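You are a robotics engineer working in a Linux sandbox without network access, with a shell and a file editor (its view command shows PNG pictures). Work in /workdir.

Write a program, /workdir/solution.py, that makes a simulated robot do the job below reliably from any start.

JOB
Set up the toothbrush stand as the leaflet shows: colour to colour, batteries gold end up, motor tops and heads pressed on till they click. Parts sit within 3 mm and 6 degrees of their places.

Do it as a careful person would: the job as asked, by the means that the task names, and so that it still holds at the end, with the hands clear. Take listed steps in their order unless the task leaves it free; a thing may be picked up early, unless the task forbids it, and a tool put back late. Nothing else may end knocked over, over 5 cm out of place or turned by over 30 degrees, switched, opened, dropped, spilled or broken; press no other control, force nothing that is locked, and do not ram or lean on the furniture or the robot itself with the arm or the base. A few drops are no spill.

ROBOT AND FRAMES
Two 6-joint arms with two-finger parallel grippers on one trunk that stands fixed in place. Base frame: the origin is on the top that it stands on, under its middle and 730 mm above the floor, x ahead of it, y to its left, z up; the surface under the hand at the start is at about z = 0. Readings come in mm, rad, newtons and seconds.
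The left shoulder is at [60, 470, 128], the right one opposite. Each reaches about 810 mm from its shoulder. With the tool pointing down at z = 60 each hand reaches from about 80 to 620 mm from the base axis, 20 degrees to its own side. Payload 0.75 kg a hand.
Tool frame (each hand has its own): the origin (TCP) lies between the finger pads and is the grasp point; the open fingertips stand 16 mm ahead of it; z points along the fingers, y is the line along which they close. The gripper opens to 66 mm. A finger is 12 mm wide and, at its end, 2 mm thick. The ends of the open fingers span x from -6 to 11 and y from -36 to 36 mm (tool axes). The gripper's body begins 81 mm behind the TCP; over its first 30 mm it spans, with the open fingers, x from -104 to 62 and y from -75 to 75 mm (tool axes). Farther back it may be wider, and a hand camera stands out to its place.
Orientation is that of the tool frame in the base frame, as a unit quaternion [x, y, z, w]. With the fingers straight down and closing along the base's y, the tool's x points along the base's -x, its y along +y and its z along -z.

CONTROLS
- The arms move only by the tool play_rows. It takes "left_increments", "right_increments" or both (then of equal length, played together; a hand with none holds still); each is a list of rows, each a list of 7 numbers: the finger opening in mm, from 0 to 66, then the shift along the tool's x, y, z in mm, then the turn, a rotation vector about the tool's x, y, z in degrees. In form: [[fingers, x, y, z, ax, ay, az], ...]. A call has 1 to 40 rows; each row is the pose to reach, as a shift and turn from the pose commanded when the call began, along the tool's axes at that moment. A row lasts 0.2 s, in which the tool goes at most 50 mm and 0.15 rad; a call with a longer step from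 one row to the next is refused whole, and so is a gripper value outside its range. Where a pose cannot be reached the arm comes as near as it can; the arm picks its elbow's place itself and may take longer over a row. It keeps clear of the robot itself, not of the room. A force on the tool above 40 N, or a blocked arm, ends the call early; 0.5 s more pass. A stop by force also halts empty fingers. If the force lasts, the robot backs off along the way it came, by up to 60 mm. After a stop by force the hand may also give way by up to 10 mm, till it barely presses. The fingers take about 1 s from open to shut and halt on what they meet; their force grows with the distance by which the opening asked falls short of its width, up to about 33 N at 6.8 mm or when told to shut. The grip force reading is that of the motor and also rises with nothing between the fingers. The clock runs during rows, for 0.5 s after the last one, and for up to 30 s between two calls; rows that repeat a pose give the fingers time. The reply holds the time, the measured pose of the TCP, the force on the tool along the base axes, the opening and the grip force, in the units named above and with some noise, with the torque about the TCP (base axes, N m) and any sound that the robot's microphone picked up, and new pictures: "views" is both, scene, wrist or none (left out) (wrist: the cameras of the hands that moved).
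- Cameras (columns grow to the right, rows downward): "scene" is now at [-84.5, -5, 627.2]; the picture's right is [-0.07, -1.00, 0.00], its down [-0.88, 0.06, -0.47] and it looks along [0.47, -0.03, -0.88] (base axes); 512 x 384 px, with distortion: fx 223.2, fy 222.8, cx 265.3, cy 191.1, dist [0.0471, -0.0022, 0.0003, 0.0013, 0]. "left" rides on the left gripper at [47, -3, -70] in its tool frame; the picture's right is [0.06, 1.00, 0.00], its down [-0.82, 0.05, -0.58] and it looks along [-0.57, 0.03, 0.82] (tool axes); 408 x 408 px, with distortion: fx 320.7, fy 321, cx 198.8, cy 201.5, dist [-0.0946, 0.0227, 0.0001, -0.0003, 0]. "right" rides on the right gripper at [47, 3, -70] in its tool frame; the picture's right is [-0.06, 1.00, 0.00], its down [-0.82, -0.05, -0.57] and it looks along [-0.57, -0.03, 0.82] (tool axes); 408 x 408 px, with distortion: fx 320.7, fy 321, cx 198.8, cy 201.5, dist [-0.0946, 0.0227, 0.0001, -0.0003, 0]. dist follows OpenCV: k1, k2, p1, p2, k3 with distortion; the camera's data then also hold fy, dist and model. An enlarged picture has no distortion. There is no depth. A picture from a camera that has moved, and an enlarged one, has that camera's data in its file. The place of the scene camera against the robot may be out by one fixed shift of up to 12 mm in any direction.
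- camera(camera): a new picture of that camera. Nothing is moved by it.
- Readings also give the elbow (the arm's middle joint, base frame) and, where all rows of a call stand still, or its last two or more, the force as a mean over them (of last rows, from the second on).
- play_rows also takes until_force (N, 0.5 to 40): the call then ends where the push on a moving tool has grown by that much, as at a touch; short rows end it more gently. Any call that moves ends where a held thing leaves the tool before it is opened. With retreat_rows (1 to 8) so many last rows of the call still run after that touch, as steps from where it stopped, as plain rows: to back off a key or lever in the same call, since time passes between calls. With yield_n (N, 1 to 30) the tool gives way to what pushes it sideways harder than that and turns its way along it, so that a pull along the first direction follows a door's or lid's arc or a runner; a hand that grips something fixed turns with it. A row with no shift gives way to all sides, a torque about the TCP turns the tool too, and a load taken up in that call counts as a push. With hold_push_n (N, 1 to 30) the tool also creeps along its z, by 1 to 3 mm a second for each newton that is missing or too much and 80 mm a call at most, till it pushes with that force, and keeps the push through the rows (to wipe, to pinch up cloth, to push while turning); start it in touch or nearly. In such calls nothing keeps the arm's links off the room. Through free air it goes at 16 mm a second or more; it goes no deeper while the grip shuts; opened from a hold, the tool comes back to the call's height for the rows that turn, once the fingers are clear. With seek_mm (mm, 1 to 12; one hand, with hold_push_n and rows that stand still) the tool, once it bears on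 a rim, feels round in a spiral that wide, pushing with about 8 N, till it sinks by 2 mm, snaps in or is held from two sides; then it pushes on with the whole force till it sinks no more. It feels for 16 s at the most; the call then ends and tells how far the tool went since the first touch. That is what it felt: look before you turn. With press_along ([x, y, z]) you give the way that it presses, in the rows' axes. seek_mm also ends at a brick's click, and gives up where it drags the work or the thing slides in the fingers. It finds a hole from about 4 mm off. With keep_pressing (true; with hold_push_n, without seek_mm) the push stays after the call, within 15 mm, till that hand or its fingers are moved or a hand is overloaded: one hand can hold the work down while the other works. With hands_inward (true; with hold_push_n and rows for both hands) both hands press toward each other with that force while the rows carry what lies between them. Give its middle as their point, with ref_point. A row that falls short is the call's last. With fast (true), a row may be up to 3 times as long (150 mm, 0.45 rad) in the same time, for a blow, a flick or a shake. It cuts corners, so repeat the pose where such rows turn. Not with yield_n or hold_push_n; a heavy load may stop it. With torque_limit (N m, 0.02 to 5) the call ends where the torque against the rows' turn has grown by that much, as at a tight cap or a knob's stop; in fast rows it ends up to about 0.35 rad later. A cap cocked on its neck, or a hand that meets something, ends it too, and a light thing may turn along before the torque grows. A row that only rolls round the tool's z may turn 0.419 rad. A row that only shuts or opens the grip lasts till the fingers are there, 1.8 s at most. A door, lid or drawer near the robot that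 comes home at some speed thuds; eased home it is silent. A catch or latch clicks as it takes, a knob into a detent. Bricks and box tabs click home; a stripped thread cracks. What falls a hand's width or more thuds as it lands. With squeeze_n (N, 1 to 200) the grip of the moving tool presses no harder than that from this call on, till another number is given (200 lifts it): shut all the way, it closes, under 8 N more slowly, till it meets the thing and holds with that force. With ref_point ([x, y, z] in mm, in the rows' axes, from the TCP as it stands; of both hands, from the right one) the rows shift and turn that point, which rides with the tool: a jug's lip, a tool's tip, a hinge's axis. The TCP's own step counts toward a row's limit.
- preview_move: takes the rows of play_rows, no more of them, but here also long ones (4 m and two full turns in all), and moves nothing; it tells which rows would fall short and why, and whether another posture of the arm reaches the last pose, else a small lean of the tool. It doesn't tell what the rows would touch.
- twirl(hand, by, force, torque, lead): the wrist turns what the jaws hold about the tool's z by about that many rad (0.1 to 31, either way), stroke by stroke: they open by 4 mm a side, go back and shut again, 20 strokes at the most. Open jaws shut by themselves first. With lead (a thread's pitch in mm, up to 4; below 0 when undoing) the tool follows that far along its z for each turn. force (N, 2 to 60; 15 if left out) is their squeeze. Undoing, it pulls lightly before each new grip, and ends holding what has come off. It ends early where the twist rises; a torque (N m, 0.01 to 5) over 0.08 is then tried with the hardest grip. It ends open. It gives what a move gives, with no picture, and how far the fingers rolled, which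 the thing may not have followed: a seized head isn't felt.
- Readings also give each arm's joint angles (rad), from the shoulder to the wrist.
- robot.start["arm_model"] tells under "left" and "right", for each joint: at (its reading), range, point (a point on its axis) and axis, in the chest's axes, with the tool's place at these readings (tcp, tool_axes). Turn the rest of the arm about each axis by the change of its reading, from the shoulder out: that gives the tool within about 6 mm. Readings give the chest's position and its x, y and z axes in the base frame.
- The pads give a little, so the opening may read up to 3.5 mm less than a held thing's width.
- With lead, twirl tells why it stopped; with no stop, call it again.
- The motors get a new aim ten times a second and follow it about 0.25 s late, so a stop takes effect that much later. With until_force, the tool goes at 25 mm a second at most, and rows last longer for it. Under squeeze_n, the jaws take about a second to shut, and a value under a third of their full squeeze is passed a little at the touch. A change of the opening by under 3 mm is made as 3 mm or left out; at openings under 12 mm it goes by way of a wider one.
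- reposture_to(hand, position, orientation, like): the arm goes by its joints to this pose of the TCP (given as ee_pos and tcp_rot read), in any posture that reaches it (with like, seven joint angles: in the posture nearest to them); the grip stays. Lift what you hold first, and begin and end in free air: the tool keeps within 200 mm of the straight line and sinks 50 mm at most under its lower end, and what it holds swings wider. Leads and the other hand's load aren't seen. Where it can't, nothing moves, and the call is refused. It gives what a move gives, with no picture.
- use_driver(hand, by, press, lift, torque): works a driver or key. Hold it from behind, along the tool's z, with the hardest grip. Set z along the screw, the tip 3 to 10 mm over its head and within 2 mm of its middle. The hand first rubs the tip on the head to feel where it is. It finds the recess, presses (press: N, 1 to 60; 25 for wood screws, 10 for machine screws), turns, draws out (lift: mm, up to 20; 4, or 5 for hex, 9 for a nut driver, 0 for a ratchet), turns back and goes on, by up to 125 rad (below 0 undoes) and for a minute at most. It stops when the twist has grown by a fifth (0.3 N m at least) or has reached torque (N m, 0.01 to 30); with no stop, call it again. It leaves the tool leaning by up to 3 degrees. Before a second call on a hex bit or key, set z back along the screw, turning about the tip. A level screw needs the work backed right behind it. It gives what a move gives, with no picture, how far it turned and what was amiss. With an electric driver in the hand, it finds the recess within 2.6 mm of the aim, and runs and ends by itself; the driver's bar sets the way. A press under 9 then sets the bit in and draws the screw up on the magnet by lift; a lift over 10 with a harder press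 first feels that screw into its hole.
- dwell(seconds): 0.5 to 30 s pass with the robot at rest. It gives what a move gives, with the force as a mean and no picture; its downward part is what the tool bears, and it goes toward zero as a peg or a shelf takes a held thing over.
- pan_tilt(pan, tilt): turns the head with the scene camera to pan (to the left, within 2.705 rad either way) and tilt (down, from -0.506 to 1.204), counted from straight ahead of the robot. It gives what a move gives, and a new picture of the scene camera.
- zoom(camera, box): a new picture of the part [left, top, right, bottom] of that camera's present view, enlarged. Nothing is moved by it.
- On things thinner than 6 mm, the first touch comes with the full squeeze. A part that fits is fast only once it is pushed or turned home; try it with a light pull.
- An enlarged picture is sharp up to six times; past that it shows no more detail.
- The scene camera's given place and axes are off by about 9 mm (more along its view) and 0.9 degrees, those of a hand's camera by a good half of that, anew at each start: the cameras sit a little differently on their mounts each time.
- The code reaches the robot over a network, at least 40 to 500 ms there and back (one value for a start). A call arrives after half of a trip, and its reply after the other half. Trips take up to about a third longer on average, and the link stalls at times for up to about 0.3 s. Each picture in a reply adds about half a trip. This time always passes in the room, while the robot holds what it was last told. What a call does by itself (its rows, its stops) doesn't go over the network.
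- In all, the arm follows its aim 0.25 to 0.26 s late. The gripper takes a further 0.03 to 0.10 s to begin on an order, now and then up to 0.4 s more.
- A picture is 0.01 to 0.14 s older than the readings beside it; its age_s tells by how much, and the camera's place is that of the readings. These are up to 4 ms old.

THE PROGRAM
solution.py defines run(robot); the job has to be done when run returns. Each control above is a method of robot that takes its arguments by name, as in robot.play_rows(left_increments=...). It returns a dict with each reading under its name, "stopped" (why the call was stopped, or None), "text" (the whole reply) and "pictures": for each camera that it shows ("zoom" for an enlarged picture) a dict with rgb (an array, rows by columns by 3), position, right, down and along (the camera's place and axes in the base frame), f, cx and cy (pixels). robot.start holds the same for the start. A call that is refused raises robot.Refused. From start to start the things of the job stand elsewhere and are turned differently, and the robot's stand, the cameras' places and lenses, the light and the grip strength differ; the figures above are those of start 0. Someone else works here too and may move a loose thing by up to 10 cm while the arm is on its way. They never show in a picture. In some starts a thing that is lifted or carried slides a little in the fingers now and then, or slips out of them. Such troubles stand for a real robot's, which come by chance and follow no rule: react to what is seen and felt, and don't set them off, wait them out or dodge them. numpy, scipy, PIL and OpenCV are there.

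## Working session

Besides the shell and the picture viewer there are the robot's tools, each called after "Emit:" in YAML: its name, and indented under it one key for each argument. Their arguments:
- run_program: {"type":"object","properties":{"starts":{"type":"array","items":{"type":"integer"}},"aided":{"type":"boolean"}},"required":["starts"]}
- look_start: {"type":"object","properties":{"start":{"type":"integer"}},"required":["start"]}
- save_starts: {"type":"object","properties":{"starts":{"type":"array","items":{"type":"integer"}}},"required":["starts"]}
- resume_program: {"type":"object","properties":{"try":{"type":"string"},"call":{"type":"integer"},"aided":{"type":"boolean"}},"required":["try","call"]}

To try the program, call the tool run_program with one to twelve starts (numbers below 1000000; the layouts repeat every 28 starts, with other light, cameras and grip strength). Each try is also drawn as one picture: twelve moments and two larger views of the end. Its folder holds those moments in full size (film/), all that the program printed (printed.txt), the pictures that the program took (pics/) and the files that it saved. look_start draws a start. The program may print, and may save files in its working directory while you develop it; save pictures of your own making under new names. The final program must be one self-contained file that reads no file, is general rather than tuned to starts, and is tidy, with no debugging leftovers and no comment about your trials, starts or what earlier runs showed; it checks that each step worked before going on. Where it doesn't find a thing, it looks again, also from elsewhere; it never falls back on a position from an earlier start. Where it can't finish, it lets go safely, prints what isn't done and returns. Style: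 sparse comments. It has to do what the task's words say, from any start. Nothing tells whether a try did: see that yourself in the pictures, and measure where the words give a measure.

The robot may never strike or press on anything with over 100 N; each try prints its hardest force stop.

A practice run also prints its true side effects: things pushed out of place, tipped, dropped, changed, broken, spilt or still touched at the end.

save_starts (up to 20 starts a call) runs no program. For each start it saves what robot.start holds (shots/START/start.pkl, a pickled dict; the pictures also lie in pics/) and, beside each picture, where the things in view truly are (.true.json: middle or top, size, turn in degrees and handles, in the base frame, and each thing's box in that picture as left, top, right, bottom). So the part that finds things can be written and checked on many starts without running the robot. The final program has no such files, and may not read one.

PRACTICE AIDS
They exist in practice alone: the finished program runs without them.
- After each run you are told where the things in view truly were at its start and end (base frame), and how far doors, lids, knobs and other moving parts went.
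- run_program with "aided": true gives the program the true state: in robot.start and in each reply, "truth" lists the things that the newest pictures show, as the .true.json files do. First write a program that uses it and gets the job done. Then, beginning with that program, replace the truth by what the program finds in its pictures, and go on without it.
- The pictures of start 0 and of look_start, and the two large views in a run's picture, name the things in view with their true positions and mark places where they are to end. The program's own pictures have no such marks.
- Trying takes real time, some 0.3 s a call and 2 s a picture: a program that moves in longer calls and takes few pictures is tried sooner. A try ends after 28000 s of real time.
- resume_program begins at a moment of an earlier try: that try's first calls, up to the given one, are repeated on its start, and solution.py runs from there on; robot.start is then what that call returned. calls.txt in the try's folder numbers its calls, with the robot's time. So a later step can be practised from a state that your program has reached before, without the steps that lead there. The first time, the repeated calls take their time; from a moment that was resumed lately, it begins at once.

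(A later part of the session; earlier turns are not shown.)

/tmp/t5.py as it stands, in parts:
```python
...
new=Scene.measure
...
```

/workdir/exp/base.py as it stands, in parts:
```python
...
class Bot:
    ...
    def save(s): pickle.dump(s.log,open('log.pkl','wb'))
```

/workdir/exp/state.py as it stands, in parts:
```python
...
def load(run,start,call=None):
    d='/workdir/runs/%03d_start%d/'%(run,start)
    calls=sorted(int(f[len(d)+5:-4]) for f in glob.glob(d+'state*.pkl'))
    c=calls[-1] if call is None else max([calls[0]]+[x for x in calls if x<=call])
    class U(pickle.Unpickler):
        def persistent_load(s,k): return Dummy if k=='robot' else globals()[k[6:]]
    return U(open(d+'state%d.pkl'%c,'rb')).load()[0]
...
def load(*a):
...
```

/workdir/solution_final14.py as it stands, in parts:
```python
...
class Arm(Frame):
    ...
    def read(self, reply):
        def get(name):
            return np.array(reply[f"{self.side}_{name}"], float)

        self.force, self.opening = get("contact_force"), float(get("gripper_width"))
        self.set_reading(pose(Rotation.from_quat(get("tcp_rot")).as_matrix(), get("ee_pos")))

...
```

View /tmp/a.png

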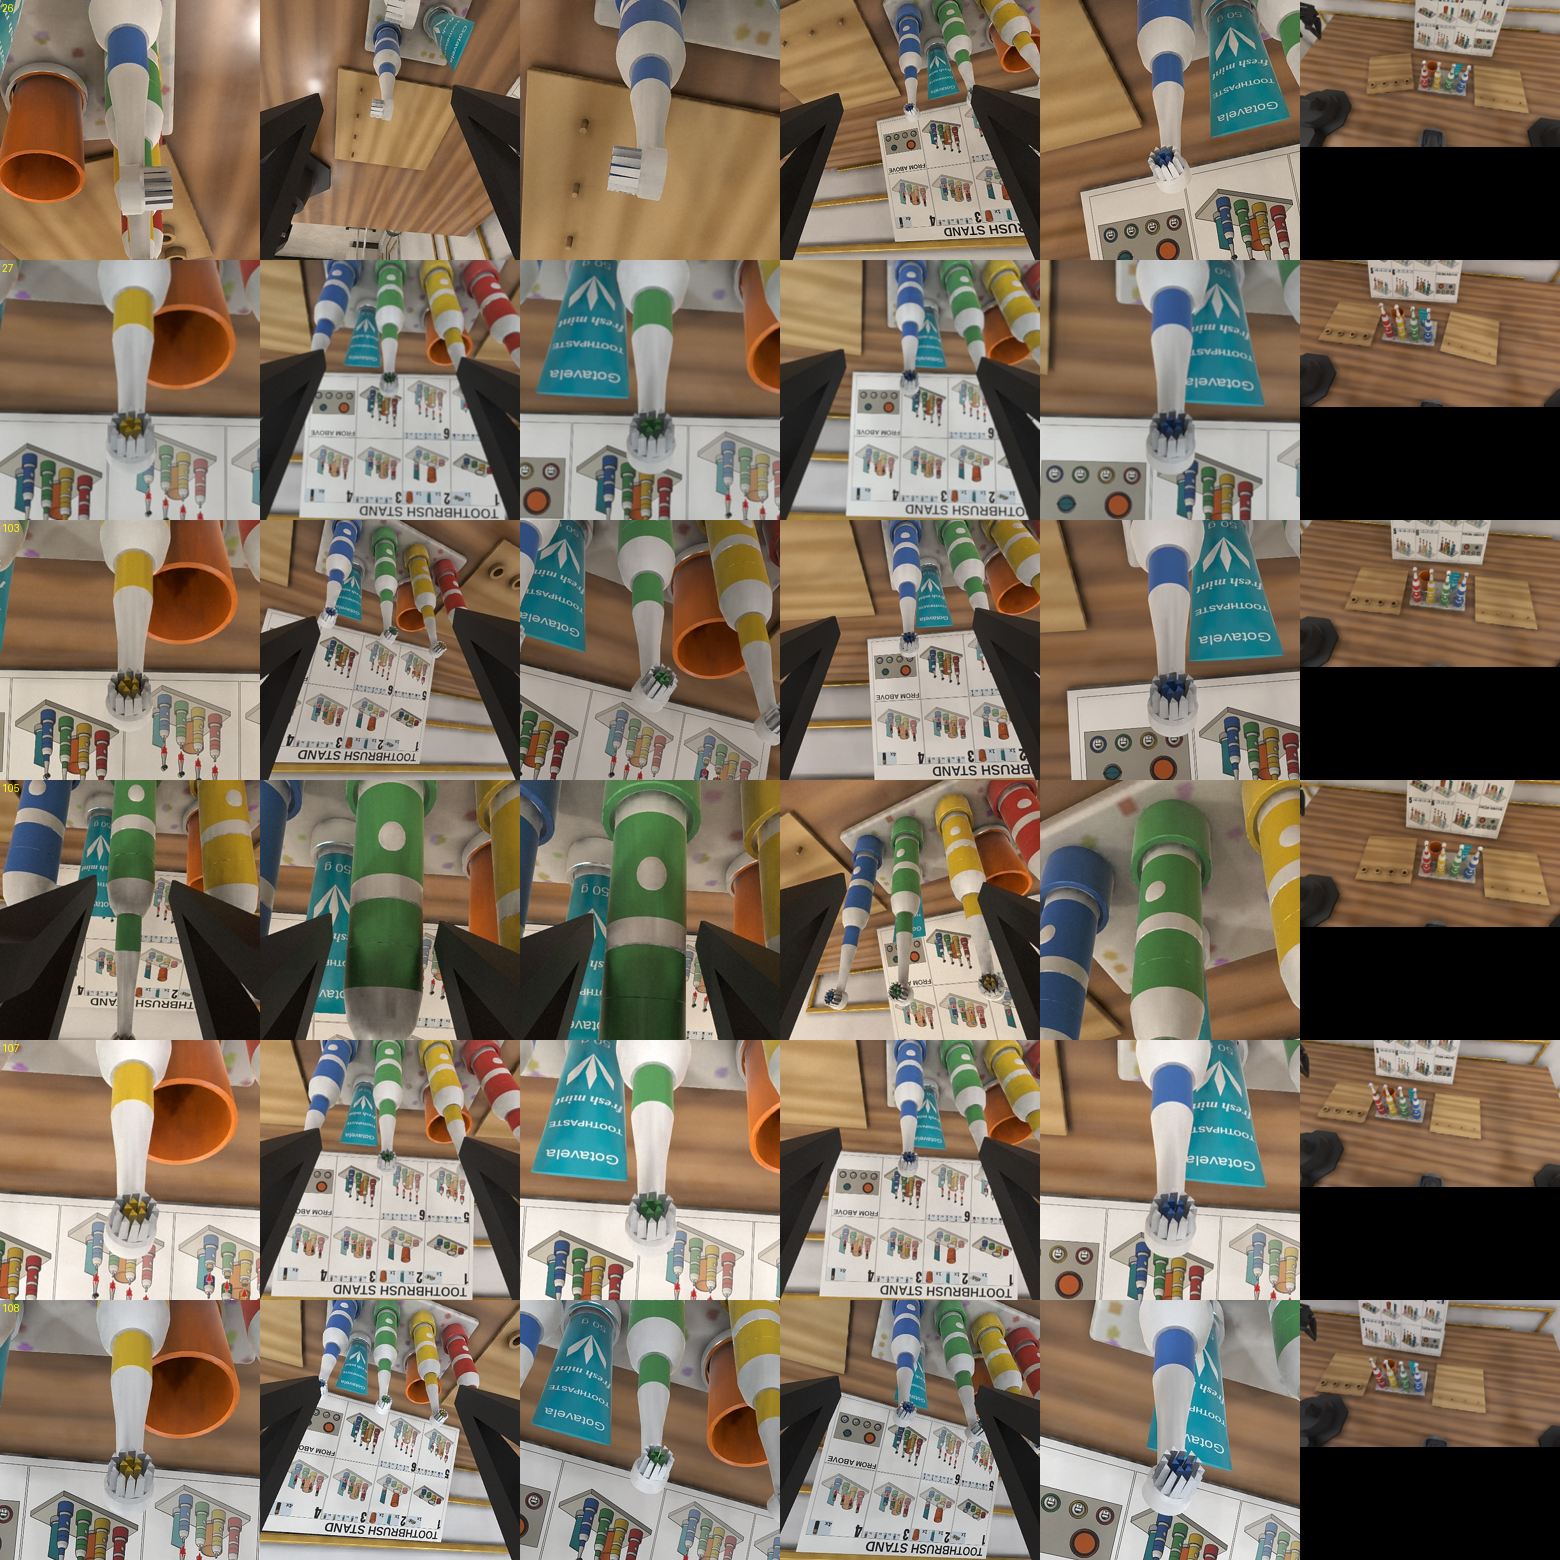

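Emit:
run_program:
  starts: [54,55,109,160,246,120]

```text
start 54: the program ran to its end; ended at 1278 s after 775 calls; force stops 0; side effects: none; picture: runs/061_start54/film.png
truly, at the start (base frame, mm): red brush handle middle [297.0, 216.0, 47.0], turned -75.0 degrees; black brush battery middle [287.0, 385.0, 7.0], turned -165.0 degrees; yellow brush handle middle [269.0, 320.0, 47.0], turned -75.0 degrees; black brush battery middle [334.0, 282.0, 33.0], turned -24.0 degrees; green brush handle middle [400.0, 111.0, 13.0], turned 12.0 degrees; black brush battery middle [235.0, 237.0, 33.0], turned 20.0 degrees; blue brush handle middle [283.0, 268.0, 47.0], turned -75.0 degrees; black brush battery middle [320.0, 161.0, 33.0], turned -39.0 degrees; orange rinse beaker middle [423.0, 424.0, 26.0], turned -90.0 degrees; teal toothpaste tube middle [276.0, -345.0, 63.0], turned -131.0 degrees; red motor top middle [303.0, -251.0, 21.0], turned -177.0 degrees; red brush head middle [213.0, -361.0, 41.0], turned -90.0 degrees; yellow motor top middle [466.0, -322.0, 13.0], turned -166.0 degrees; yellow brush head middle [213.0, -307.0, 41.0], turned -90.0 degrees; green motor top middle [356.0, -324.0, 21.0], turned 20.0 degrees; green brush head middle [213.0, -253.0, 41.0], turned -90.0 degrees
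truly, at the end (base frame, mm): red brush handle middle [241.0, 61.0, 55.0], turned -88.0 degrees; yellow brush handle middle [241.0, 7.0, 55.0], turned -89.0 degrees; black brush battery middle [240.0, 61.0, 83.0], turned -37.0 degrees; green brush handle middle [241.0, -47.0, 55.0], turned -89.0 degrees; blue brush handle middle [241.0, -101.0, 55.0], turned -94.0 degrees; black brush battery middle [241.0, -47.0, 83.0], turned -106.0 degrees; orange rinse beaker middle [302.0, 34.0, 54.0], turned 46.0 degrees; teal toothpaste tube middle [302.0, -74.0, 71.0], turned -90.0 degrees; red motor top middle [241.0, 61.0, 124.0], turned -70.0 degrees; red brush head middle [239.0, 61.0, 171.0], turned -92.0 degrees; yellow motor top middle [241.0, 7.0, 124.0], turned -104.0 degrees; yellow brush head middle [240.0, 7.0, 171.0], turned -93.0 degrees; green motor top middle [241.0, -47.0, 124.0], turned -49.0 degrees; green brush head middle [239.0, -47.0, 171.0], turned -88.0 degrees; blue motor top middle [241.0, -101.0, 124.0], turned -70.0 degrees; blue brush head middle [239.0, -101.0, 171.0], turned -91.0 degrees

start 55: the program ran to its end; ended at 1154 s after 760 calls; force stops 0; side effects: none; picture: runs/061_start55/film.png
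truly, at the start (base frame, mm): red brush handle middle [300.0, 372.0, 47.0], turned 178.0 degrees; black brush battery middle [294.0, 509.0, 25.0], turned -69.0 degrees; yellow brush handle middle [358.0, 494.0, 47.0], turned 1.0 degrees; black brush battery middle [362.0, 450.0, 33.0], turned -132.0 degrees; green brush handle middle [398.0, 307.0, 47.0], turned 94.0 degrees; black brush battery middle [315.0, 464.0, 33.0], turned 61.0 degrees; blue brush handle middle [390.0, 374.0, 47.0], turned -10.0 degrees; black brush battery middle [244.0, 488.0, 33.0], turned 117.0 degrees; orange rinse beaker middle [438.0, 461.0, 46.0], turned 125.0 degrees; teal toothpaste tube middle [443.0, -87.0, 63.0], turned 30.0 degrees; red motor top middle [219.0, -4.0, 13.0], turned -145.0 degrees; red brush head middle [259.0, -201.0, 41.0], turned -97.0 degrees; yellow motor top middle [347.0, -172.0, 21.0], turned -42.0 degrees; yellow brush head middle [266.0, -147.0, 41.0], turned -97.0 degrees; green motor top middle [345.0, -118.0, 21.0], turned -45.0 degrees; green brush head middle [273.0, -94.0, 41.0], turned -97.0 degrees
truly, at the end (base frame, mm): red brush handle middle [291.0, 211.0, 55.0], turned -91.0 degrees; yellow brush handle middle [291.0, 157.0, 55.0], turned -92.0 degrees; black brush battery middle [291.0, 157.0, 83.0], turned -146.0 degrees; green brush handle middle [291.0, 103.0, 55.0], turned -92.0 degrees; black brush battery middle [292.0, 211.0, 83.0], turned 42.0 degrees; blue brush handle middle [291.0, 49.0, 55.0], turned -88.0 degrees; orange rinse beaker middle [352.0, 184.0, 54.0], turned 128.0 degrees; teal toothpaste tube middle [353.0, 75.0, 71.0], turned 90.0 degrees; red motor top middle [291.0, 211.0, 124.0], turned -88.0 degrees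; red brush head middle [290.0, 210.0, 171.0], turned -89.0 degrees; yellow motor top middle [291.0, 157.0, 124.0], turned -122.0 degrees; yellow brush head middle [289.0, 157.0, 171.0], turned -89.0 degrees; green motor top middle [291.0, 103.0, 124.0], turned -92.0 degrees; green brush head middle [289.0, 103.0, 171.0], turned -88.0 degrees; blue motor top middle [291.0, 49.0, 124.0], turned 22.0 degrees; blue brush head middle [289.0, 49.0, 171.0], turned -86.0 degrees

start 109: the program ran to its end; ended at 1731 s after 899 calls; force stops 0; side effects: none; picture: runs/061_start109/film.png
truly, at the start (base frame, mm): red brush handle middle [313.0, 352.0, 47.0], turned -40.0 degrees; black brush battery middle [347.0, 449.0, 33.0], turned 157.0 degrees; yellow brush handle middle [330.0, 499.0, 47.0], turned -27.0 degrees; black brush battery middle [394.0, 425.0, 33.0], turned 128.0 degrees; green brush handle middle [425.0, 366.0, 47.0], turned -51.0 degrees; black brush battery middle [265.0, 363.0, 33.0], turned -90.0 degrees; blue brush handle middle [394.0, 551.0, 13.0], turned 179.0 degrees; black brush battery middle [215.0, 309.0, 25.0], turned 143.0 degrees; orange rinse beaker middle [428.0, 225.0, 26.0], turned 173.0 degrees; teal toothpaste tube middle [351.0, -208.0, 63.0], turned 45.0 degrees; red motor top middle [237.0, 1.0, 13.0], turned 97.0 degrees; red brush head middle [263.0, -211.0, 41.0], turned -90.0 degrees; yellow motor top middle [495.0, -92.0, 13.0], turned -138.0 degrees; yellow brush head middle [263.0, -157.0, 41.0], turned -90.0 degrees; green motor top middle [350.0, -56.0, 21.0], turned -17.0 degrees; green brush head middle [263.0, -103.0, 41.0], turned -90.0 degrees
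truly, at the end (base frame, mm): red brush handle middle [291.0, 211.0, 55.0], turned -91.0 degrees; black brush battery middle [291.0, 211.0, 83.0], turned 148.0 degrees; yellow brush handle middle [291.0, 157.0, 55.0], turned -90.0 degrees; black brush battery middle [291.0, 156.0, 83.0], turned 122.0 degrees; green brush handle middle [291.0, 103.0, 55.0], turned -89.0 degrees; blue brush handle middle [291.0, 49.0, 55.0], turned -90.0 degrees; orange rinse beaker middle [353.0, 184.0, 54.0], turned 65.0 degrees; teal toothpaste tube middle [353.0, 75.0, 71.0], turned 90.0 degrees; red motor top middle [291.0, 211.0, 124.0], turned -137.0 degrees; red brush head middle [289.0, 211.0, 171.0], turned -92.0 degrees; yellow motor top middle [291.0, 157.0, 124.0], turned -174.0 degrees; yellow brush head middle [290.0, 157.0, 172.0], turned -92.0 degrees; green motor top middle [291.0, 103.0, 124.0], turned -39.0 degrees; green brush head middle [289.0, 103.0, 171.0], turned -89.0 degrees; blue motor top middle [291.0, 49.0, 124.0], turned 145.0 degrees; blue brush head middle [290.0, 49.0, 171.0], turned -91.0 degrees

start 160: the program ran to its end; ended at 1275 s after 762 calls; force stops 0; side effects: none; picture: runs/061_start160/film.png
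truly, at the start (base frame, mm): red brush handle middle [236.0, 318.0, 47.0], turned -121.0 degrees; black brush battery middle [341.0, 424.0, 33.0], turned 148.0 degrees; yellow brush handle middle [254.0, 429.0, 47.0], turned 20.0 degrees; black brush battery middle [333.0, 383.0, 33.0], turned -19.0 degrees; green brush handle middle [412.0, 191.0, 13.0], turned 3.0 degrees; black brush battery middle [194.0, 337.0, 33.0], turned 1.0 degrees; blue brush handle middle [338.0, 334.0, 47.0], turned -116.0 degrees; black brush battery middle [240.0, 250.0, 33.0], turned 26.0 degrees; orange rinse beaker middle [455.0, 365.0, 26.0], turned 103.0 degrees; teal toothpaste tube middle [355.0, 7.0, 11.0], turned -4.0 degrees; red motor top middle [133.0, -181.0, 13.0], turned 55.0 degrees; red brush head middle [213.0, -261.0, 41.0], turned -90.0 degrees; yellow motor top middle [375.0, -261.0, 21.0], turned 106.0 degrees; yellow brush head middle [213.0, -207.0, 41.0], turned -90.0 degrees; green motor top middle [324.0, -197.0, 21.0], turned -166.0 degrees; green brush head middle [213.0, -153.0, 41.0], turned -90.0 degrees
truly, at the end (base frame, mm): red brush handle middle [241.0, 161.0, 55.0], turned -90.0 degrees; black brush battery middle [241.0, 0.0, 83.0], turned 138.0 degrees; yellow brush handle middle [241.0, 107.0, 55.0], turned -91.0 degrees; black brush battery middle [241.0, 53.0, 83.0], turned -23.0 degrees; green brush handle middle [241.0, 53.0, 55.0], turned -90.0 degrees; blue brush handle middle [241.0, -1.0, 55.0], turned -90.0 degrees; black brush battery middle [241.0, 161.0, 83.0], turned 25.0 degrees; orange rinse beaker middle [303.0, 134.0, 54.0], turned 116.0 degrees; teal toothpaste tube middle [303.0, 25.0, 71.0], turned -90.0 degrees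; red motor top middle [241.0, 161.0, 124.0], turned -151.0 degrees; red brush head middle [239.0, 161.0, 171.0], turned -91.0 degrees; yellow motor top middle [241.0, 107.0, 124.0], turned -76.0 degrees; yellow brush head middle [239.0, 107.0, 171.0], turned -91.0 degrees; green motor top middle [241.0, 53.0, 124.0], turned -153.0 degrees; green brush head middle [239.0, 53.0, 171.0], turned -92.0 degrees; blue motor top middle [241.0, -1.0, 124.0], turned -162.0 degrees

start 246: the program ran to its end; ended at 1321 s after 814 calls; force stops 0; side effects: none; picture: runs/061_start246/film.png
truly, at the start (base frame, mm): red brush handle middle [279.0, 307.0, 47.0], turned -90.0 degrees; black brush battery middle [280.0, 402.0, 33.0], turned -148.0 degrees; yellow brush handle middle [352.0, 412.0, 47.0], turned -65.0 degrees; black brush battery middle [325.0, 330.0, 33.0], turned 76.0 degrees; green brush handle middle [318.0, 249.0, 47.0], turned 0.0 degrees; black brush battery middle [208.0, 473.0, 7.0], turned 0.0 degrees; blue brush handle middle [280.0, 441.0, 47.0], turned 171.0 degrees; black brush battery middle [409.0, 364.0, 25.0], turned -36.0 degrees; orange rinse beaker middle [387.0, 275.0, 46.0], turned 153.0 degrees; teal toothpaste tube middle [389.0, -144.0, 63.0], turned -113.0 degrees; red motor top middle [311.0, -111.0, 21.0], turned -47.0 degrees; red brush head middle [213.0, -261.0, 41.0], turned -90.0 degrees; yellow motor top middle [327.0, -261.0, 21.0], turned 52.0 degrees; yellow brush head middle [213.0, -207.0, 41.0], turned -90.0 degrees; green motor top middle [370.0, -78.0, 21.0], turned 83.0 degrees; green brush head middle [213.0, -153.0, 41.0], turned -90.0 degrees
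truly, at the end (base frame, mm): red brush handle middle [241.0, 161.0, 55.0], turned -92.0 degrees; yellow brush handle middle [241.0, 107.0, 55.0], turned -90.0 degrees; black brush battery middle [241.0, 161.0, 83.0], turned 69.0 degrees; green brush handle middle [241.0, 53.0, 55.0], turned -93.0 degrees; blue brush handle middle [241.0, -1.0, 55.0], turned -91.0 degrees; black brush battery middle [240.0, 53.0, 83.0], turned -47.0 degrees; orange rinse beaker middle [302.0, 134.0, 54.0], turned 142.0 degrees; teal toothpaste tube middle [303.0, 26.0, 71.0], turned -91.0 degrees; red motor top middle [241.0, 161.0, 124.0], turned -113.0 degrees; red brush head middle [240.0, 161.0, 171.0], turned -93.0 degrees; yellow motor top middle [241.0, 107.0, 124.0], turned -140.0 degrees; yellow brush head middle [239.0, 107.0, 171.0], turned -92.0 degrees; green motor top middle [241.0, 53.0, 124.0], turned 98.0 degrees; green brush head middle [239.0, 53.0, 171.0], turned -92.0 degrees; blue motor top middle [241.0, -1.0, 124.0], turned -5.0 degrees; blue brush head middle [239.0, -1.0, 171.0], turned -90.0 degrees

start 120: the program ran to its end; ended at 1394 s after 758 calls; force stops 0; side effects: none; picture: runs/061_start120/film.png
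truly, at the start (base frame, mm): red brush handle middle [274.0, 330.0, 47.0], turned -91.0 degrees; black brush battery middle [238.0, 362.0, 33.0], turned 37.0 degrees; yellow brush handle middle [277.0, 454.0, 47.0], turned 21.0 degrees; black brush battery middle [225.0, 426.0, 33.0], turned -118.0 degrees; green brush handle middle [378.0, 430.0, 47.0], turned 138.0 degrees; black brush battery middle [265.0, 393.0, 33.0], turned -111.0 degrees; blue brush handle middle [306.0, 384.0, 47.0], turned -174.0 degrees; black brush battery middle [291.0, 217.0, 25.0], turned -176.0 degrees; orange rinse beaker middle [439.0, 308.0, 26.0], turned -101.0 degrees; teal toothpaste tube middle [294.0, -237.0, 63.0], turned 174.0 degrees; red motor top middle [294.0, -193.0, 21.0], turned -65.0 degrees; red brush head middle [213.0, -261.0, 41.0], turned -90.0 degrees; yellow motor top middle [320.0, -44.0, 13.0], turned 92.0 degrees; yellow brush head middle [213.0, -207.0, 41.0], turned -90.0 degrees; green motor top middle [428.0, -165.0, 13.0], turned -117.0 degrees; green brush head middle [213.0, -153.0, 41.0], turned -90.0 degrees
truly, at the end (base frame, mm): red brush handle middle [241.0, 161.0, 55.0], turned -89.0 degrees; yellow brush handle middle [241.0, 107.0, 55.0], turned -92.0 degrees; green brush handle middle [241.0, 53.0, 55.0], turned -90.0 degrees; blue brush handle middle [241.0, -1.0, 55.0], turned -90.0 degrees; orange rinse beaker middle [304.0, 134.0, 54.0], turned -125.0 degrees; teal toothpaste tube middle [303.0, 27.0, 71.0], turned -90.0 degrees; red motor top middle [241.0, 161.0, 124.0], turned -50.0 degrees; red brush head middle [240.0, 161.0, 171.0], turned -90.0 degrees; yellow motor top middle [241.0, 107.0, 124.0], turned -6.0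 degrees; yellow brush head middle [239.0, 107.0, 171.0], turned -92.0 degrees; green motor top middle [241.0, 53.0, 124.0], turned -116.0 degrees; green brush head middle [239.0, 53.0, 171.0], turned -92.0 degrees; blue motor top middle [241.0, -1.0, 124.0], turned -94.0 degrees; blue brush head middle [239.0, -1.0, 171.0], turned -88.0 degrees; brush handle board middle [279.0, 357.0, 10.0], turned -91.0 degrees; brush head board middle [286.0, -178.0, 11.0], turned -90.0 degrees
```

```bash
cd /workdir; for s in 54 55 109 160 246 120; do echo "== $s: $(cat runs/061_start$s/printed.txt)"; done; ls runs/061_start54/pics | sed -n 300,310p; cat $(ls runs/061_start54/pics/*.json | sed -n 150p); echo; cat src/09_job.py | grep -v '#D$' | sed -n 1,420p
```

```text
== 54: 
== 55: 
== 109: 
== 160: 
== 246: 
== 120: 
371_zoom.png
373_zoom.json
373_zoom.png
375_zoom.json
375_zoom.png
378_zoom.json
378_zoom.png
380_zoom.json
380_zoom.png
382_zoom.json
382_zoom.png
{"position": [346.0, -378.6, 150.3], "right": [-0.8676, 0.497, -0.0129], "down": [0.4012, 0.7153, 0.5721], "along": [0.2935, 0.4913, -0.8201], "f": 298.4, "cx": 198.2, "cy": 201.3, "age_s": 0.041}
# The job.

STEPS = (("beaker", "tube"), ("handle",), ("battery",), ("top",), ("head",))
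BELOW = {"battery": ("handle",), "top": ("handle", "battery"), "head": ("top",)}
SEAT_Z = {"battery": 42.0, "top": 77.5, "head": 45.0}
ENTRY = {"beaker": 8.0, "tube": 16.0, "handle": 28.0, "battery": 36.0, "top": 14.5, "head": 14.0}
PLAY = {"beaker": 1.0, "tube": 1.5, "handle": 0.8, "battery": 0.6, "top": 1.0, "head": 1.0}
SYMMETRY = {"handle": 2 * np.pi, "head": 2 * np.pi, "tube": np.pi}
SNAPPING = ("top", "head")
PERCHING = (3, 5, 6.5, 7.5)  # pushes in N that stay short of the snap
PRESSING = (6, 10, 14, 18, 23, 28)
PRESS_ROLL = 1.5 * DEG  # of a head under the left hand; the right one rolls it the other way
TABLE = np.array([[120, -700, 0], [120, 800, 0], [580, -700, 60], [580, 800, 60]])
MAX_TURNS = 16
SURE_TURN = {"handle": 1.7 * DEG, "tube": 1.0 * DEG, "head": 0.8 * DEG}


class Job:
    def __init__(self, robot):
        self.belief = Belief()
        self.hands = [Hand(self.belief, robot, side) for side in ("left", "right")]
        for hand in self.hands:
            hand.pair = self.hands
        self.head = Head(self.belief, robot)
        self.scene = Scene(self.belief, self.head, self.hands)
        self.planner = Planner(self.scene)
        self.busy = self.reviewed = self.trying = self.suspect = None

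    def part(self, kind, colour):
        return next((p for p in self.scene.parts if (p.kind, p.colour) == (kind, colour)), None)

    def seat(self, part):
        """The thing that takes the part, and the pose that the part is to have."""
        stand = self.scene.stand
        if part.kind in SEAT_Z:
            base = self.part("top" if part.kind == "head" else "handle", part.colour or "red")
            at = EZ * SEAT_Z[part.kind]
            T = base.pose() if base.state == "set" else self.seat(base)[1]
        else:
            base, T, spots = stand, stand.pose(), {"beaker": BEAKER_AT, "tube": TUBE_AT}
            at = (*(spots.get(part.kind) or (SOCKET_X, ROW[part.colour])), FLOOR_Z)
        return base, pose(frame(T[:3, 2], stand.pose()[:3, 0]), point(T, at))

    def offset(self, part):
        """How far the part is from its seat: sideways, upward, in tilt and in turn."""
        T = inverse(self.seat(part)[1]) @ part.pose()
        turned = wrap(yaw_of(T), SYMMETRY[part.kind]) if part.kind in SYMMETRY else 0.0
        return np.hypot(*point(T, EZ * ENTRY[part.kind])[:2]), T[2, 3], tilt_of(T), turned

    def is_home(self, part):
        aside, up, tilt, _ = self.offset(part)
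        fast = part.clicked or part.kind not in SNAPPING
        return aside < 5 and up < 3.5 and tilt < 6 * DEG and fast

    def is_perched(self, part):
        """Whether the part is a head that sits on its shaft and waits to be pressed on."""
        if part.kind != "head" or part.state in ("lost", "set") or not self.is_due(part):
            return False
        aside, up, tilt, _ = self.offset(part)
        return aside < 8 and abs(up) < 11 and tilt < 12 * DEG

    def knows_turn(self, part, within=None):
        if part.kind not in SYMMETRY:
            return True
        doubt = np.sqrt(self.belief.doubt(self.scene.stand, part)[5, 5])
        return part.faced and doubt < (within or SURE_TURN[part.kind])

    def riders(self, part):
        """The parts that sit in or on the part."""
        near = [p for p in self.scene.parts if p.parent is part]
        return near + [rider for p in near for rider in self.riders(p)]

    # Looking

    def survey(self):
        """Checks with the scene camera that all is still in place, and seeks what is not."""
        scene, view = self.scene, self.head.view(TABLE)
        if scene.top is None:
            scene.find_table(view)
        seen = scene.observe(view)
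        if scene.stand.state != "lost" and not seen[scene.stand] \
                and scene.search_again(view, scene.stand):
            seen = scene.observe(view)
        for part in scene.parts:
            in_stand = part.parent is scene.stand and not self.riders(part) and seen[scene.stand]
            if seen.get(part) is False and (part.state == "loose" or in_stand):
                self.lose(part)
        for thing in scene.fixtures + scene.parts:
            if thing.state == "lost":
                self.find(view, thing)

    def find(self, view, thing):
        """Looks for a lost thing on the table; one that was brought to its seat, also there."""
        scene, last, handled = self.scene, thing.pose(), thing.offered and self.is_due(thing)
        refuted = thing.vacated * (view.camera is self.head)

        def holds(found):
            return found and all(np.linalg.norm(thing.pose()[:3, 3] - at) > 10 for at in refuted)

        def in_seat(height, leaning):
            return handled and holds(scene.try_at(
                view, thing, moved(self.seat(thing)[1], EZ * height), leaning))

        if in_seat(0, False) or holds(scene.search(view, thing)) \
                or in_seat(ENTRY.get(thing.kind, 0) - 5, True):
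            if handled and (self.is_home(thing) or self.is_perched(thing)):
                self.settle_in(thing)
            return True
        thing.state = "lost"
        thing.put(None, last)
        return False

    def glance(self):
        """A quick check that no loose part has left its place."""
        loose = [part for part in self.scene.parts if part.state == "loose"]
        view = self.head.view(np.array([point(part.pose(), part.spot) for part in loose]), 600)
        for part in loose:
            if self.scene.has_gone(view, part):
                if part is self.suspect:
                    self.lose(part)
                self.suspect = part
                raise Trouble("the " + part.name + " has been moved")

    def look(self, hand, thing, zoom=1.0, at=None, keen=True):
        """Takes a picture with the hand's camera. Returns whether the thing is in its place."""
        view = hand.view(point(thing.pose(), thing.shape.middle if at is None else at), zoom)
        if not hand.held and zoom == 1:
            self.scene.see_fingers(view, hand)
        if hand.held:
            hand.held.loosen(spread(0.2, [0.4, 0.4, 0.4 * (not hand.held.shape.is_round)]),
                             pose(p=inverse(hand.held.local)[:3, 3]))
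        seen = self.scene.observe(view, thing if keen else None)
        if seen.get(thing) is None and thing.state in ("loose", "set"):
            seen[thing] = self.scene.track(view.in_shade(), thing)
        if thing.kind == "tube" and not thing.faced \
                and self.scene.search_again(view, thing, self.seat(thing)[1]):
            thing.faced = True
            if self.is_home(thing):
                self.settle_in(thing)
            return True
        astray = seen.get(thing) is False or seen.get(thing) is None and zoom == 1
        if astray and thing in self.scene.parts and not thing.parent \
                and self.scene.search_again(view, thing):
            return True
        return seen.get(thing)

    def confirm(self, hand, part, zoom=1.0, at=None, keen=True):
        seen = self.look(hand, part, zoom, at, keen)
        if seen is False:
            part.vacated.append(part.pose()[:3, 3])
            self.lose(part)
            raise Trouble("the " + part.name + " has gone")
        return seen

    def lose(self, part):
        for thing in self.riders(part)[::-1] + [part]:
            thing.hang_on(None)
            thing.state = "lost"
        for hand in self.hands:
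            hand.held = None if hand.held is part else hand.held

    def calibrate(self, hand):
        """Shows the stand to the hand's camera in several postures, to learn the arm's errors."""
        stand = self.scene.stand
        middle = point(stand.pose(), (-10, 0, 20))
        heading = np.arctan2(*(middle - hand.mount[:3, 3])[1::-1])
        for roll, lean, far in ((0, 0, 310), (70, 15, 270), (-70, 15, 270), (0, -15, 290)):
            R = turn(EZ * heading) @ turn(EY * -lean * DEG) @ turn(EZ * roll * DEG) @ DOWN
            T = pose(R, middle - R @ (EYE + far * SIGHT))
            if np.isfinite(self.planner.posture_cost(hand, T, 0)) \
                    and self.planner.hand_room(T, FULL_OPENING) > 18 and self.go_to_look(hand, T):
                self.look(hand, stand)

    def inspect(self, part):
        """Looks at a part from close by, from more sides until its front is known. True if seen."""
        ever, tried = False, []
        mark = part.parent and {"handle": BUTTON_Z, "head": BRUSH_Z - 20}.get(part.kind)
        for _ in range(4):
            side = None
            if not part.faced and not part.unseen.all():
                side = unit(part.pose()[:3, :3] @ CIRCLE[part.unseen].sum(0))
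            elif mark:
                side = -part.pose()[:3, 0]
            hand, T = self.planner.viewpoint(point(part.pose(), part.spot), side, self.busy, tried)
            if hand is None or side is not None and side[2] < -0.5:
                break
            tried.append(T)
            if not self.go_to_look(hand, T):
                continue
            seen = self.confirm(hand, part)
            if mark:
                seen = self.look(hand, part, 2.4, EZ * mark) or seen
            ever |= bool(seen)
            if seen and (self.knows_turn(part) if part.parent else part.faced):
                break
        part.faced |= part.kind != "handle"
        return ever

    @staticmethod
    def doubt_turn(part, degrees):
        """The part may have turned; a tube or a head, by any angle."""
        part.loosen(spread(0, [0, 0, degrees]))
        if part.kind != "handle":
            part.forget_front()

    def review(self):
        """Measures anew how the parts on the stand are turned."""
        parts = [p for p in self.scene.parts if p.state == "set" and p.kind in SYMMETRY]
        for part in parts:
            self.doubt_turn(part, 2 if part.kind == "head" else 4)
        for part in parts:
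            if not self.knows_turn(part):
                self.inspect(part)

    def seek(self, thing):
        """Looks for a lost thing with the hands' cameras: where it was last, then all round."""
        scene, last = self.scene, thing.pose()[:3, 3] * [1, 1, 0]
        kin = [p.pose()[:3, 3] for p in scene.parts if p.kind == thing.kind and p.state == "loose"]
        likely = np.mean(kin, 0) if kin and not last.any() else last
        grid = np.mgrid[130:551:140, -675:676:150, :1].reshape(3, -1).T.astype(float)
        places = sorted(grid[scene.on_table(grid)], key=lambda at: np.linalg.norm(at - likely))
        places = [last] * 2 * int(last.any()) + places
        tried = []
        for place in places:
            hand, T = self.planner.viewpoint(place, None, self.busy, tried[-1:], (230, 290))
            if hand and self.go_to_look(hand, T):
                tried.append(T)
                view = hand.view()
                scene.observe(view)
                found = self.find(view, thing)
                if found:
                    return True
        return False

    # Moving

    def park(self):
        if self.busy:
            self.travel(self.busy, self.busy.park, FULL_OPENING)
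        self.busy = None

    def travel(self, hand, T, opening):
        if self.busy is not hand:
            self.park()
        self.busy = hand
        if hand.held:
            hand.drive(self.planner.route(hand, T, hand.opening), 0.8)
            return
        before, start = hand.opening, hand.pose()
        out = self.planner.clearing(hand, start, before, opening)
        if out is not start:
            hand.drive(hand.line(out), 0.5)
        over = self.planner.clearing(hand, T, opening, before)
        hand.drive(self.planner.route(hand, over, opening), 1, opening)
        if over is not T:
            hand.drive(hand.line(T), 0.5)

    def go_to_look(self, hand, T):
        try:
            self.travel(hand, T, FULL_OPENING)
        except Blocked:
            return False
        return True

    def grasp(self, part, plan):
        """Shuts a hand on the part as plan() advises. Returns the hand and the rest of the plan."""
        seen = False
        for attempt in range(3):
            cost, hand, grasp, onward = plan()
            if np.isinf(cost):
                raise Trouble("no grasp for the " + part.name)
            width = grasp_width(part, grasp)
            opening = opening_for(part, grasp)
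            way = self.planner.way_out(part.pose() @ grasp, opening)
            hover = self.planner.hover(hand, part.pose() @ grasp, way, opening)
            self.trying = part, hover
            far, turned = hand.error(hover)
            if far < 10 and turned < 0.1 and abs(hand.grip - opening) < 3:
                break
            self.travel(hand, hover, opening)
            if part.state == "loose" and not attempt:
                self.glance()
            seen = self.confirm(hand, part)

        def target(far):
            T = part.pose() @ grasp
            if self.planner.hand_room(T, opening, [part]) < 2:  # the planned lean has room
                T = pose(hover[:3, :3], point(T, PAD) - hover[:3, :3] @ PAD)
            return moved(T, way * far)

        for far, within in ((18, 2.5), (0, 1.5)):
            hand.settle(target(far), within)
            seen = self.confirm(hand, part, 1.4) or seen
            if not seen and len(part.shunned) < 2:
                raise Trouble("the " + part.name + " cannot be made out")
            if hand.error(target(far))[0] > 8:
                raise Trouble("the " + part.name + " has moved")
        hand.settle(target(0), 1.5)
        hand.set_grip(0, squeeze_n=GRASPS[part.kind][2])
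        if not max(width - 5, 1) < hand.opening < width + 2.5:
            if hand.opening < 2 and not part.parent:
                self.lose(part)
            hand.set_grip(opening)
            raise Trouble("missed the " + part.name)
        self.hold(hand, part)
        return hand, onward

    @staticmethod
    def hold(hand, part):
        """The fingers have shut on the part, which centres it between them."""
        T = inverse(hand.pose()) @ part.pose()
        height = point(inverse(T), PAD)[2]
        R = frame(T[:3, 2] * [1, 0, 1], T[:3, 0])
        part.put(hand, pose(R, point(T, EZ * height) * [1, 0, 1] - R[:, 2] * height))
        part.loosen(spread([1.5, 0.4, 1.5], [1, 3, 0 if part.shape.is_round else 3]), part.pinch())
        part.state, part.clicked = "held", False
        hand.held, hand.width = part, hand.opening

    def choose(self, hand, poses, left):
        """Which of the poses suits the part as it now sits in the hand."""
        part = hand.held
        tools = poses @ inverse(part.local)
        opening = opening_for(part, inverse(part.local))
        costs = self.planner.tool_costs(tools, opening, [part], left, 3)
        costs = costs[self.hands.index(hand)] + left
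        costs += 0.05 * np.linalg.norm(tools[:, :3, :3] - hand.pose()[:3, :3], axis=(1, 2))
        if np.isinf(costs.min()):
            raise Trouble("nowhere to put the " + part.name)
        return costs.argmin()

    def lower(self, hand, place, entry):
        """Lowers the held part to the pose that place() gives, which it enters by `entry`."""
        part, aside = hand.held, np.zeros(3)
        within, zoom = (1.0, 1.0) if entry and part.kind == "head" else (1.8, 1.3)
        keen = part.kind != "battery"  # its black end is hard to tell from the bore below

        def tool(height):
            return moved(place(), aside) @ pose(p=EZ * height) @ inverse(part.local)

        def off():
            return difference(moved(place(), aside), part.pose())

        def hover():
            for _ in range(6):
                if np.hypot(*off()[:2]) > 10 or np.linalg.norm(off()[3:]) > 12 * DEG:
                    self.travel(hand, tool(entry + 25), hand.opening)
                    self.confirm(hand, part)
                hand.drive(hand.line(tool(entry + 6)), 0.3)
                self.confirm(hand, part, zoom, np.zeros(3), keen)
                miss = max(np.hypot(*off()[:2]) / within, np.linalg.norm(off()[3:]) / (1.5 * DEG))
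                if miss < 1:
                    break
            if miss > 4:
                raise Trouble("the " + part.name + " cannot be lined up")

        self.travel(hand, tool(entry + 25), hand.opening)
        plain = self.confirm(hand, part)
        for attempt in range(7):
            aside = turn(EZ * 2.4 * attempt) @ EX * (within + 0.6) * (attempt > 1)
            hover()
            hand.drive(hand.line(tool(entry - 8 if entry else -2)), 0.15, free=False)
            if not entry:
                return
            if off()[2] > entry - 4 and part.kind not in SNAPPING:
                wiggle = moved(tool(entry - 7), np.vstack([CIRCLE[::30] * 4, -EZ]))
                hand.drive(hand.solve(wiggle), 0.1, free=False)
            if off()[2] < entry - 2 and np.hypot(*off()[:2]) < 4.5:
                if part.kind == "head":
                    self.bear_down(hand, PERCHING)
                    self.confirm(hand, part)
                else:
                    bottom = 1 if part.kind == "battery" else -2
                    hand.drive(hand.line(tool(bottom)), 0.2, free=False)
                deep = entry - 3 if part.kind in SNAPPING else min(entry - 4, 5 + 2 * attempt)
                straight = np.hypot(*off()[:2]) < 7.5 and np.hypot(*off()[3:5]) < 6 * DEG
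                will_do = straight or part.kind != "head" or attempt > 2
                if part.clicked or off()[2] < deep and will_do:
                    return
            if attempt and off()[2] > entry + 4:
                break
            hand.drive(hand.line(moved(hand.pose(), EZ * (entry + 25 - off()[2]))), 0.3)
            self.seat(part)[0].loosen(spread([0.3, 0.3, 0], [0.3, 0.3, 0.3]))
            if not (self.confirm(hand, part) or self.confirm(hand, part, 1.3)) and plain:
                raise Trouble("the " + part.name + " has shifted in the fingers")
        raise Trouble("the " + part.name + " does not go in")

    @staticmethod
    def bear_down(hand, forces):
        """Pushes the held part straight down with one force after the other, unless it clicks."""
        start, part = hand.pose(), hand.held
        for force in forces:
            if not part.clicked:
                sunk = max(start[2, 3] - hand.pose()[2, 3], 0)
                hand.push(hand.solve(moved(start, -EZ * sunk)), part.pose()[:3, 3], force)

    def press(self, hand):
        part = hand.held
        self.bear_down(hand, PRESSING)
        part.clicked |= bool(self.offset(part)[1] < 2.5)  # a click between two calls goes unheard

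    def release(self, hand, base):
        part = hand.held
        opening = max(opening_for(part, inverse(part.local)), min(hand.opening + 9, FULL_OPENING))
        hand.set_grip(opening)
        part.hang_on(base)
        part.loosen(spread(0.7, [1.5, 1.5, 0 if part.shape.is_round else 1.5]))
        part.state, hand.held = "loose", None
        way = self.planner.way_out(hand.pose(), opening)
        hand.drive(hand.line(moved(hand.pose(), way * 45)), 0.4)

    def bring(self, part, aside=False):
        """Moves the part one stage on: to its seat, or to where it can be gripped anew."""
        if not part.faced or tilt_of(part.pose()) > 0.1 \
                or self.is_perched(part) and not self.knows_turn(part):
            self.inspect(part)
        if self.is_due(part) and self.is_home(part) or self.is_perched(part):
            self.settle_in(part)
            if part.state != "set":
                self.fasten(part)
            return
```

```bash
cd /workdir && cat > gold.py <<'E'
import glob,json,numpy as np,cv2
from PIL import Image,ImageDraw
from multiprocessing import Pool
R={(60,26):(241,61),(60,27):(291,211),(60,103):(291,111),(60,105):(241,61),(60,107):(291,261),(60,108):(241,261),
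   (61,54):(241,61),(61,55):(291,211),(61,109):(291,211),(61,160):(241,161),(61,246):(241,161),(61,120):(241,161)}
W=190
def one(key):
    x,y0=R[key]; d='runs/%03d_start%d/pics/'%key; res=[]
    js=sorted(glob.glob(d+'*.json'),key=lambda p:int(p.split('/')[-1].split('_')[0]))
    cams=[(p,json.load(open(p))) for p in js]
    for k in range(4):
        P=np.array([x,y0-54*k,100.]); best=None
        for i,(p,c) in enumerate(cams):
            if not .25<i/len(cams)<.85: continue
            v=P-np.array(c['position']); z=v@c['along']
            if not 40<z<330: continue
            u=c['cx']+c['f']*(v@c['right'])/z; w=c['cy']+c['f']*(v@c['down'])/z; r=c['f']*34/z
            if not (40<u<368 and 40<w<368): continue
            im=Image.open(p[:-4]+'png').convert('RGB').crop((u-r,w-r,u+r,w+r)).resize((W,W),Image.BICUBIC)
            a=np.asarray(im); h=cv2.cvtColor(a,cv2.COLOR_RGB2HSV)[45:145,45:145].astype(int)
            gold=(h[...,0]>=12)&(h[...,0]<=21)&(h[...,1]>135)&(h[...,2]>70); dark=h[...,2]<55
            if gold.mean()>.06 and dark.mean()>.01 and dark.mean()<.3: best=(im,p.split('/')[-1][:3])
        res.append(best)
    return res
with Pool(2) as p: rows=p.map(one,list(R))
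out=Image.new('RGB',(W*8,W*6))
for i,(key,row) in enumerate(zip(R,rows)):
    for k,b in enumerate(row):
        at=((i//6*4+k)*W,i%6*W)
        if b: out.paste(b[0],at); ImageDraw.Draw(out).text((at[0]+2,at[1]+2),f'{key[1]} {"rygb"[k]} {b[1]}',fill=(0,255,255))
out.save('/tmp/a.png')
E
python3 gold.py
```

```text
(no output)
```

View /tmp/a.png

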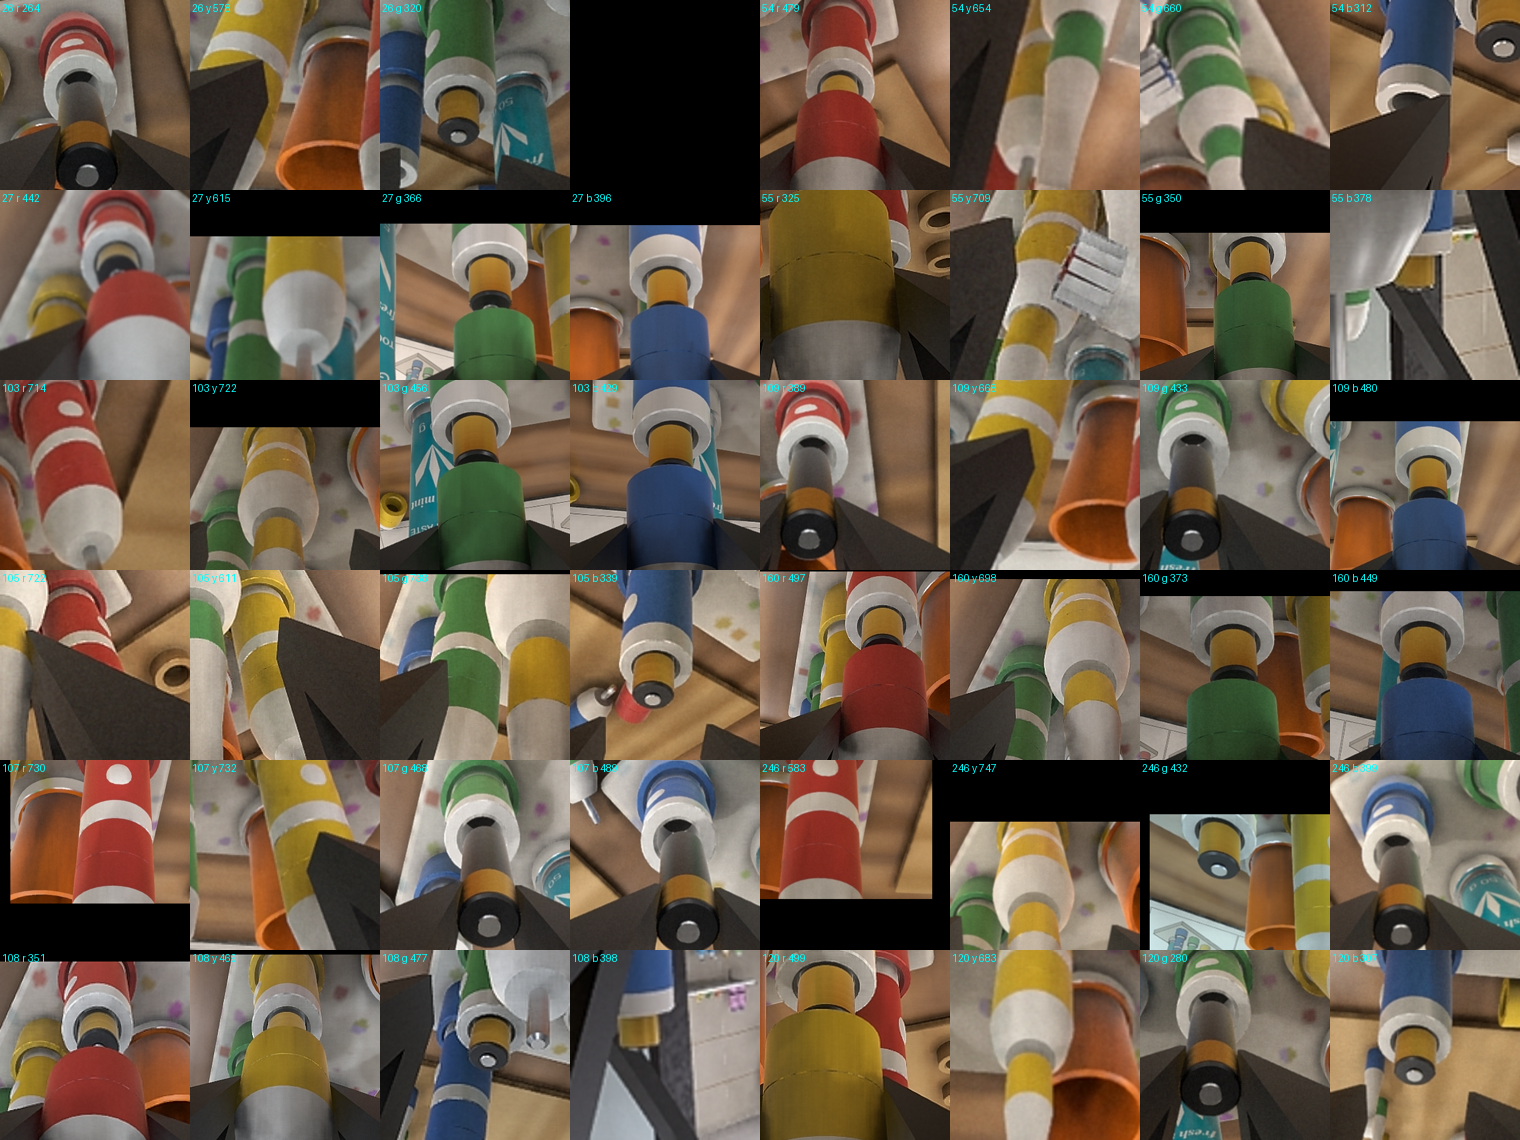

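```bash
cd /workdir && python3 - <<'E'
s=open('gold.py').read()
a=s.index("    for k in range(4):"); b=s.index("    return res")
s=s[:a]+'''    hue=[(172,8),(20,32),(40,80),(98,125)]
    for k in range(4):
        P=np.array([x,y0-54*k,100.]); cand=[]
        for i,(p,c) in enumerate(cams):
            if not .3<i/len(cams)<.85: continue
            tcp=np.array(c['position'])+84*np.array(c['along'])
            if np.hypot(*(tcp-P)[:2])>22 or not 135<tcp[2]<180 or c['f']>345: continue
            im=Image.open(p[:-4]+'png').convert('RGB'); h=cv2.cvtColor(np.asarray(im),cv2.COLOR_RGB2HSV)[170:215,160:240].astype(int)
            lo,hi=hue[k]; m=((h[...,0]>=lo)|(h[...,0]<=hi)) if lo>hi else (h[...,0]>=lo)&(h[...,0]<=hi)
            if (m&(h[...,1]>90)).mean()>.75: cand.append((im,p.split('/')[-1][:3]))
        res.append(cand and (cand[0][0].crop((90,0,310,220)).resize((W,W)),cand[0][1]))
'''+s[b:]
open('gold.py','w').write(s)
E
python3 gold.py
```

```text
(no output)
```

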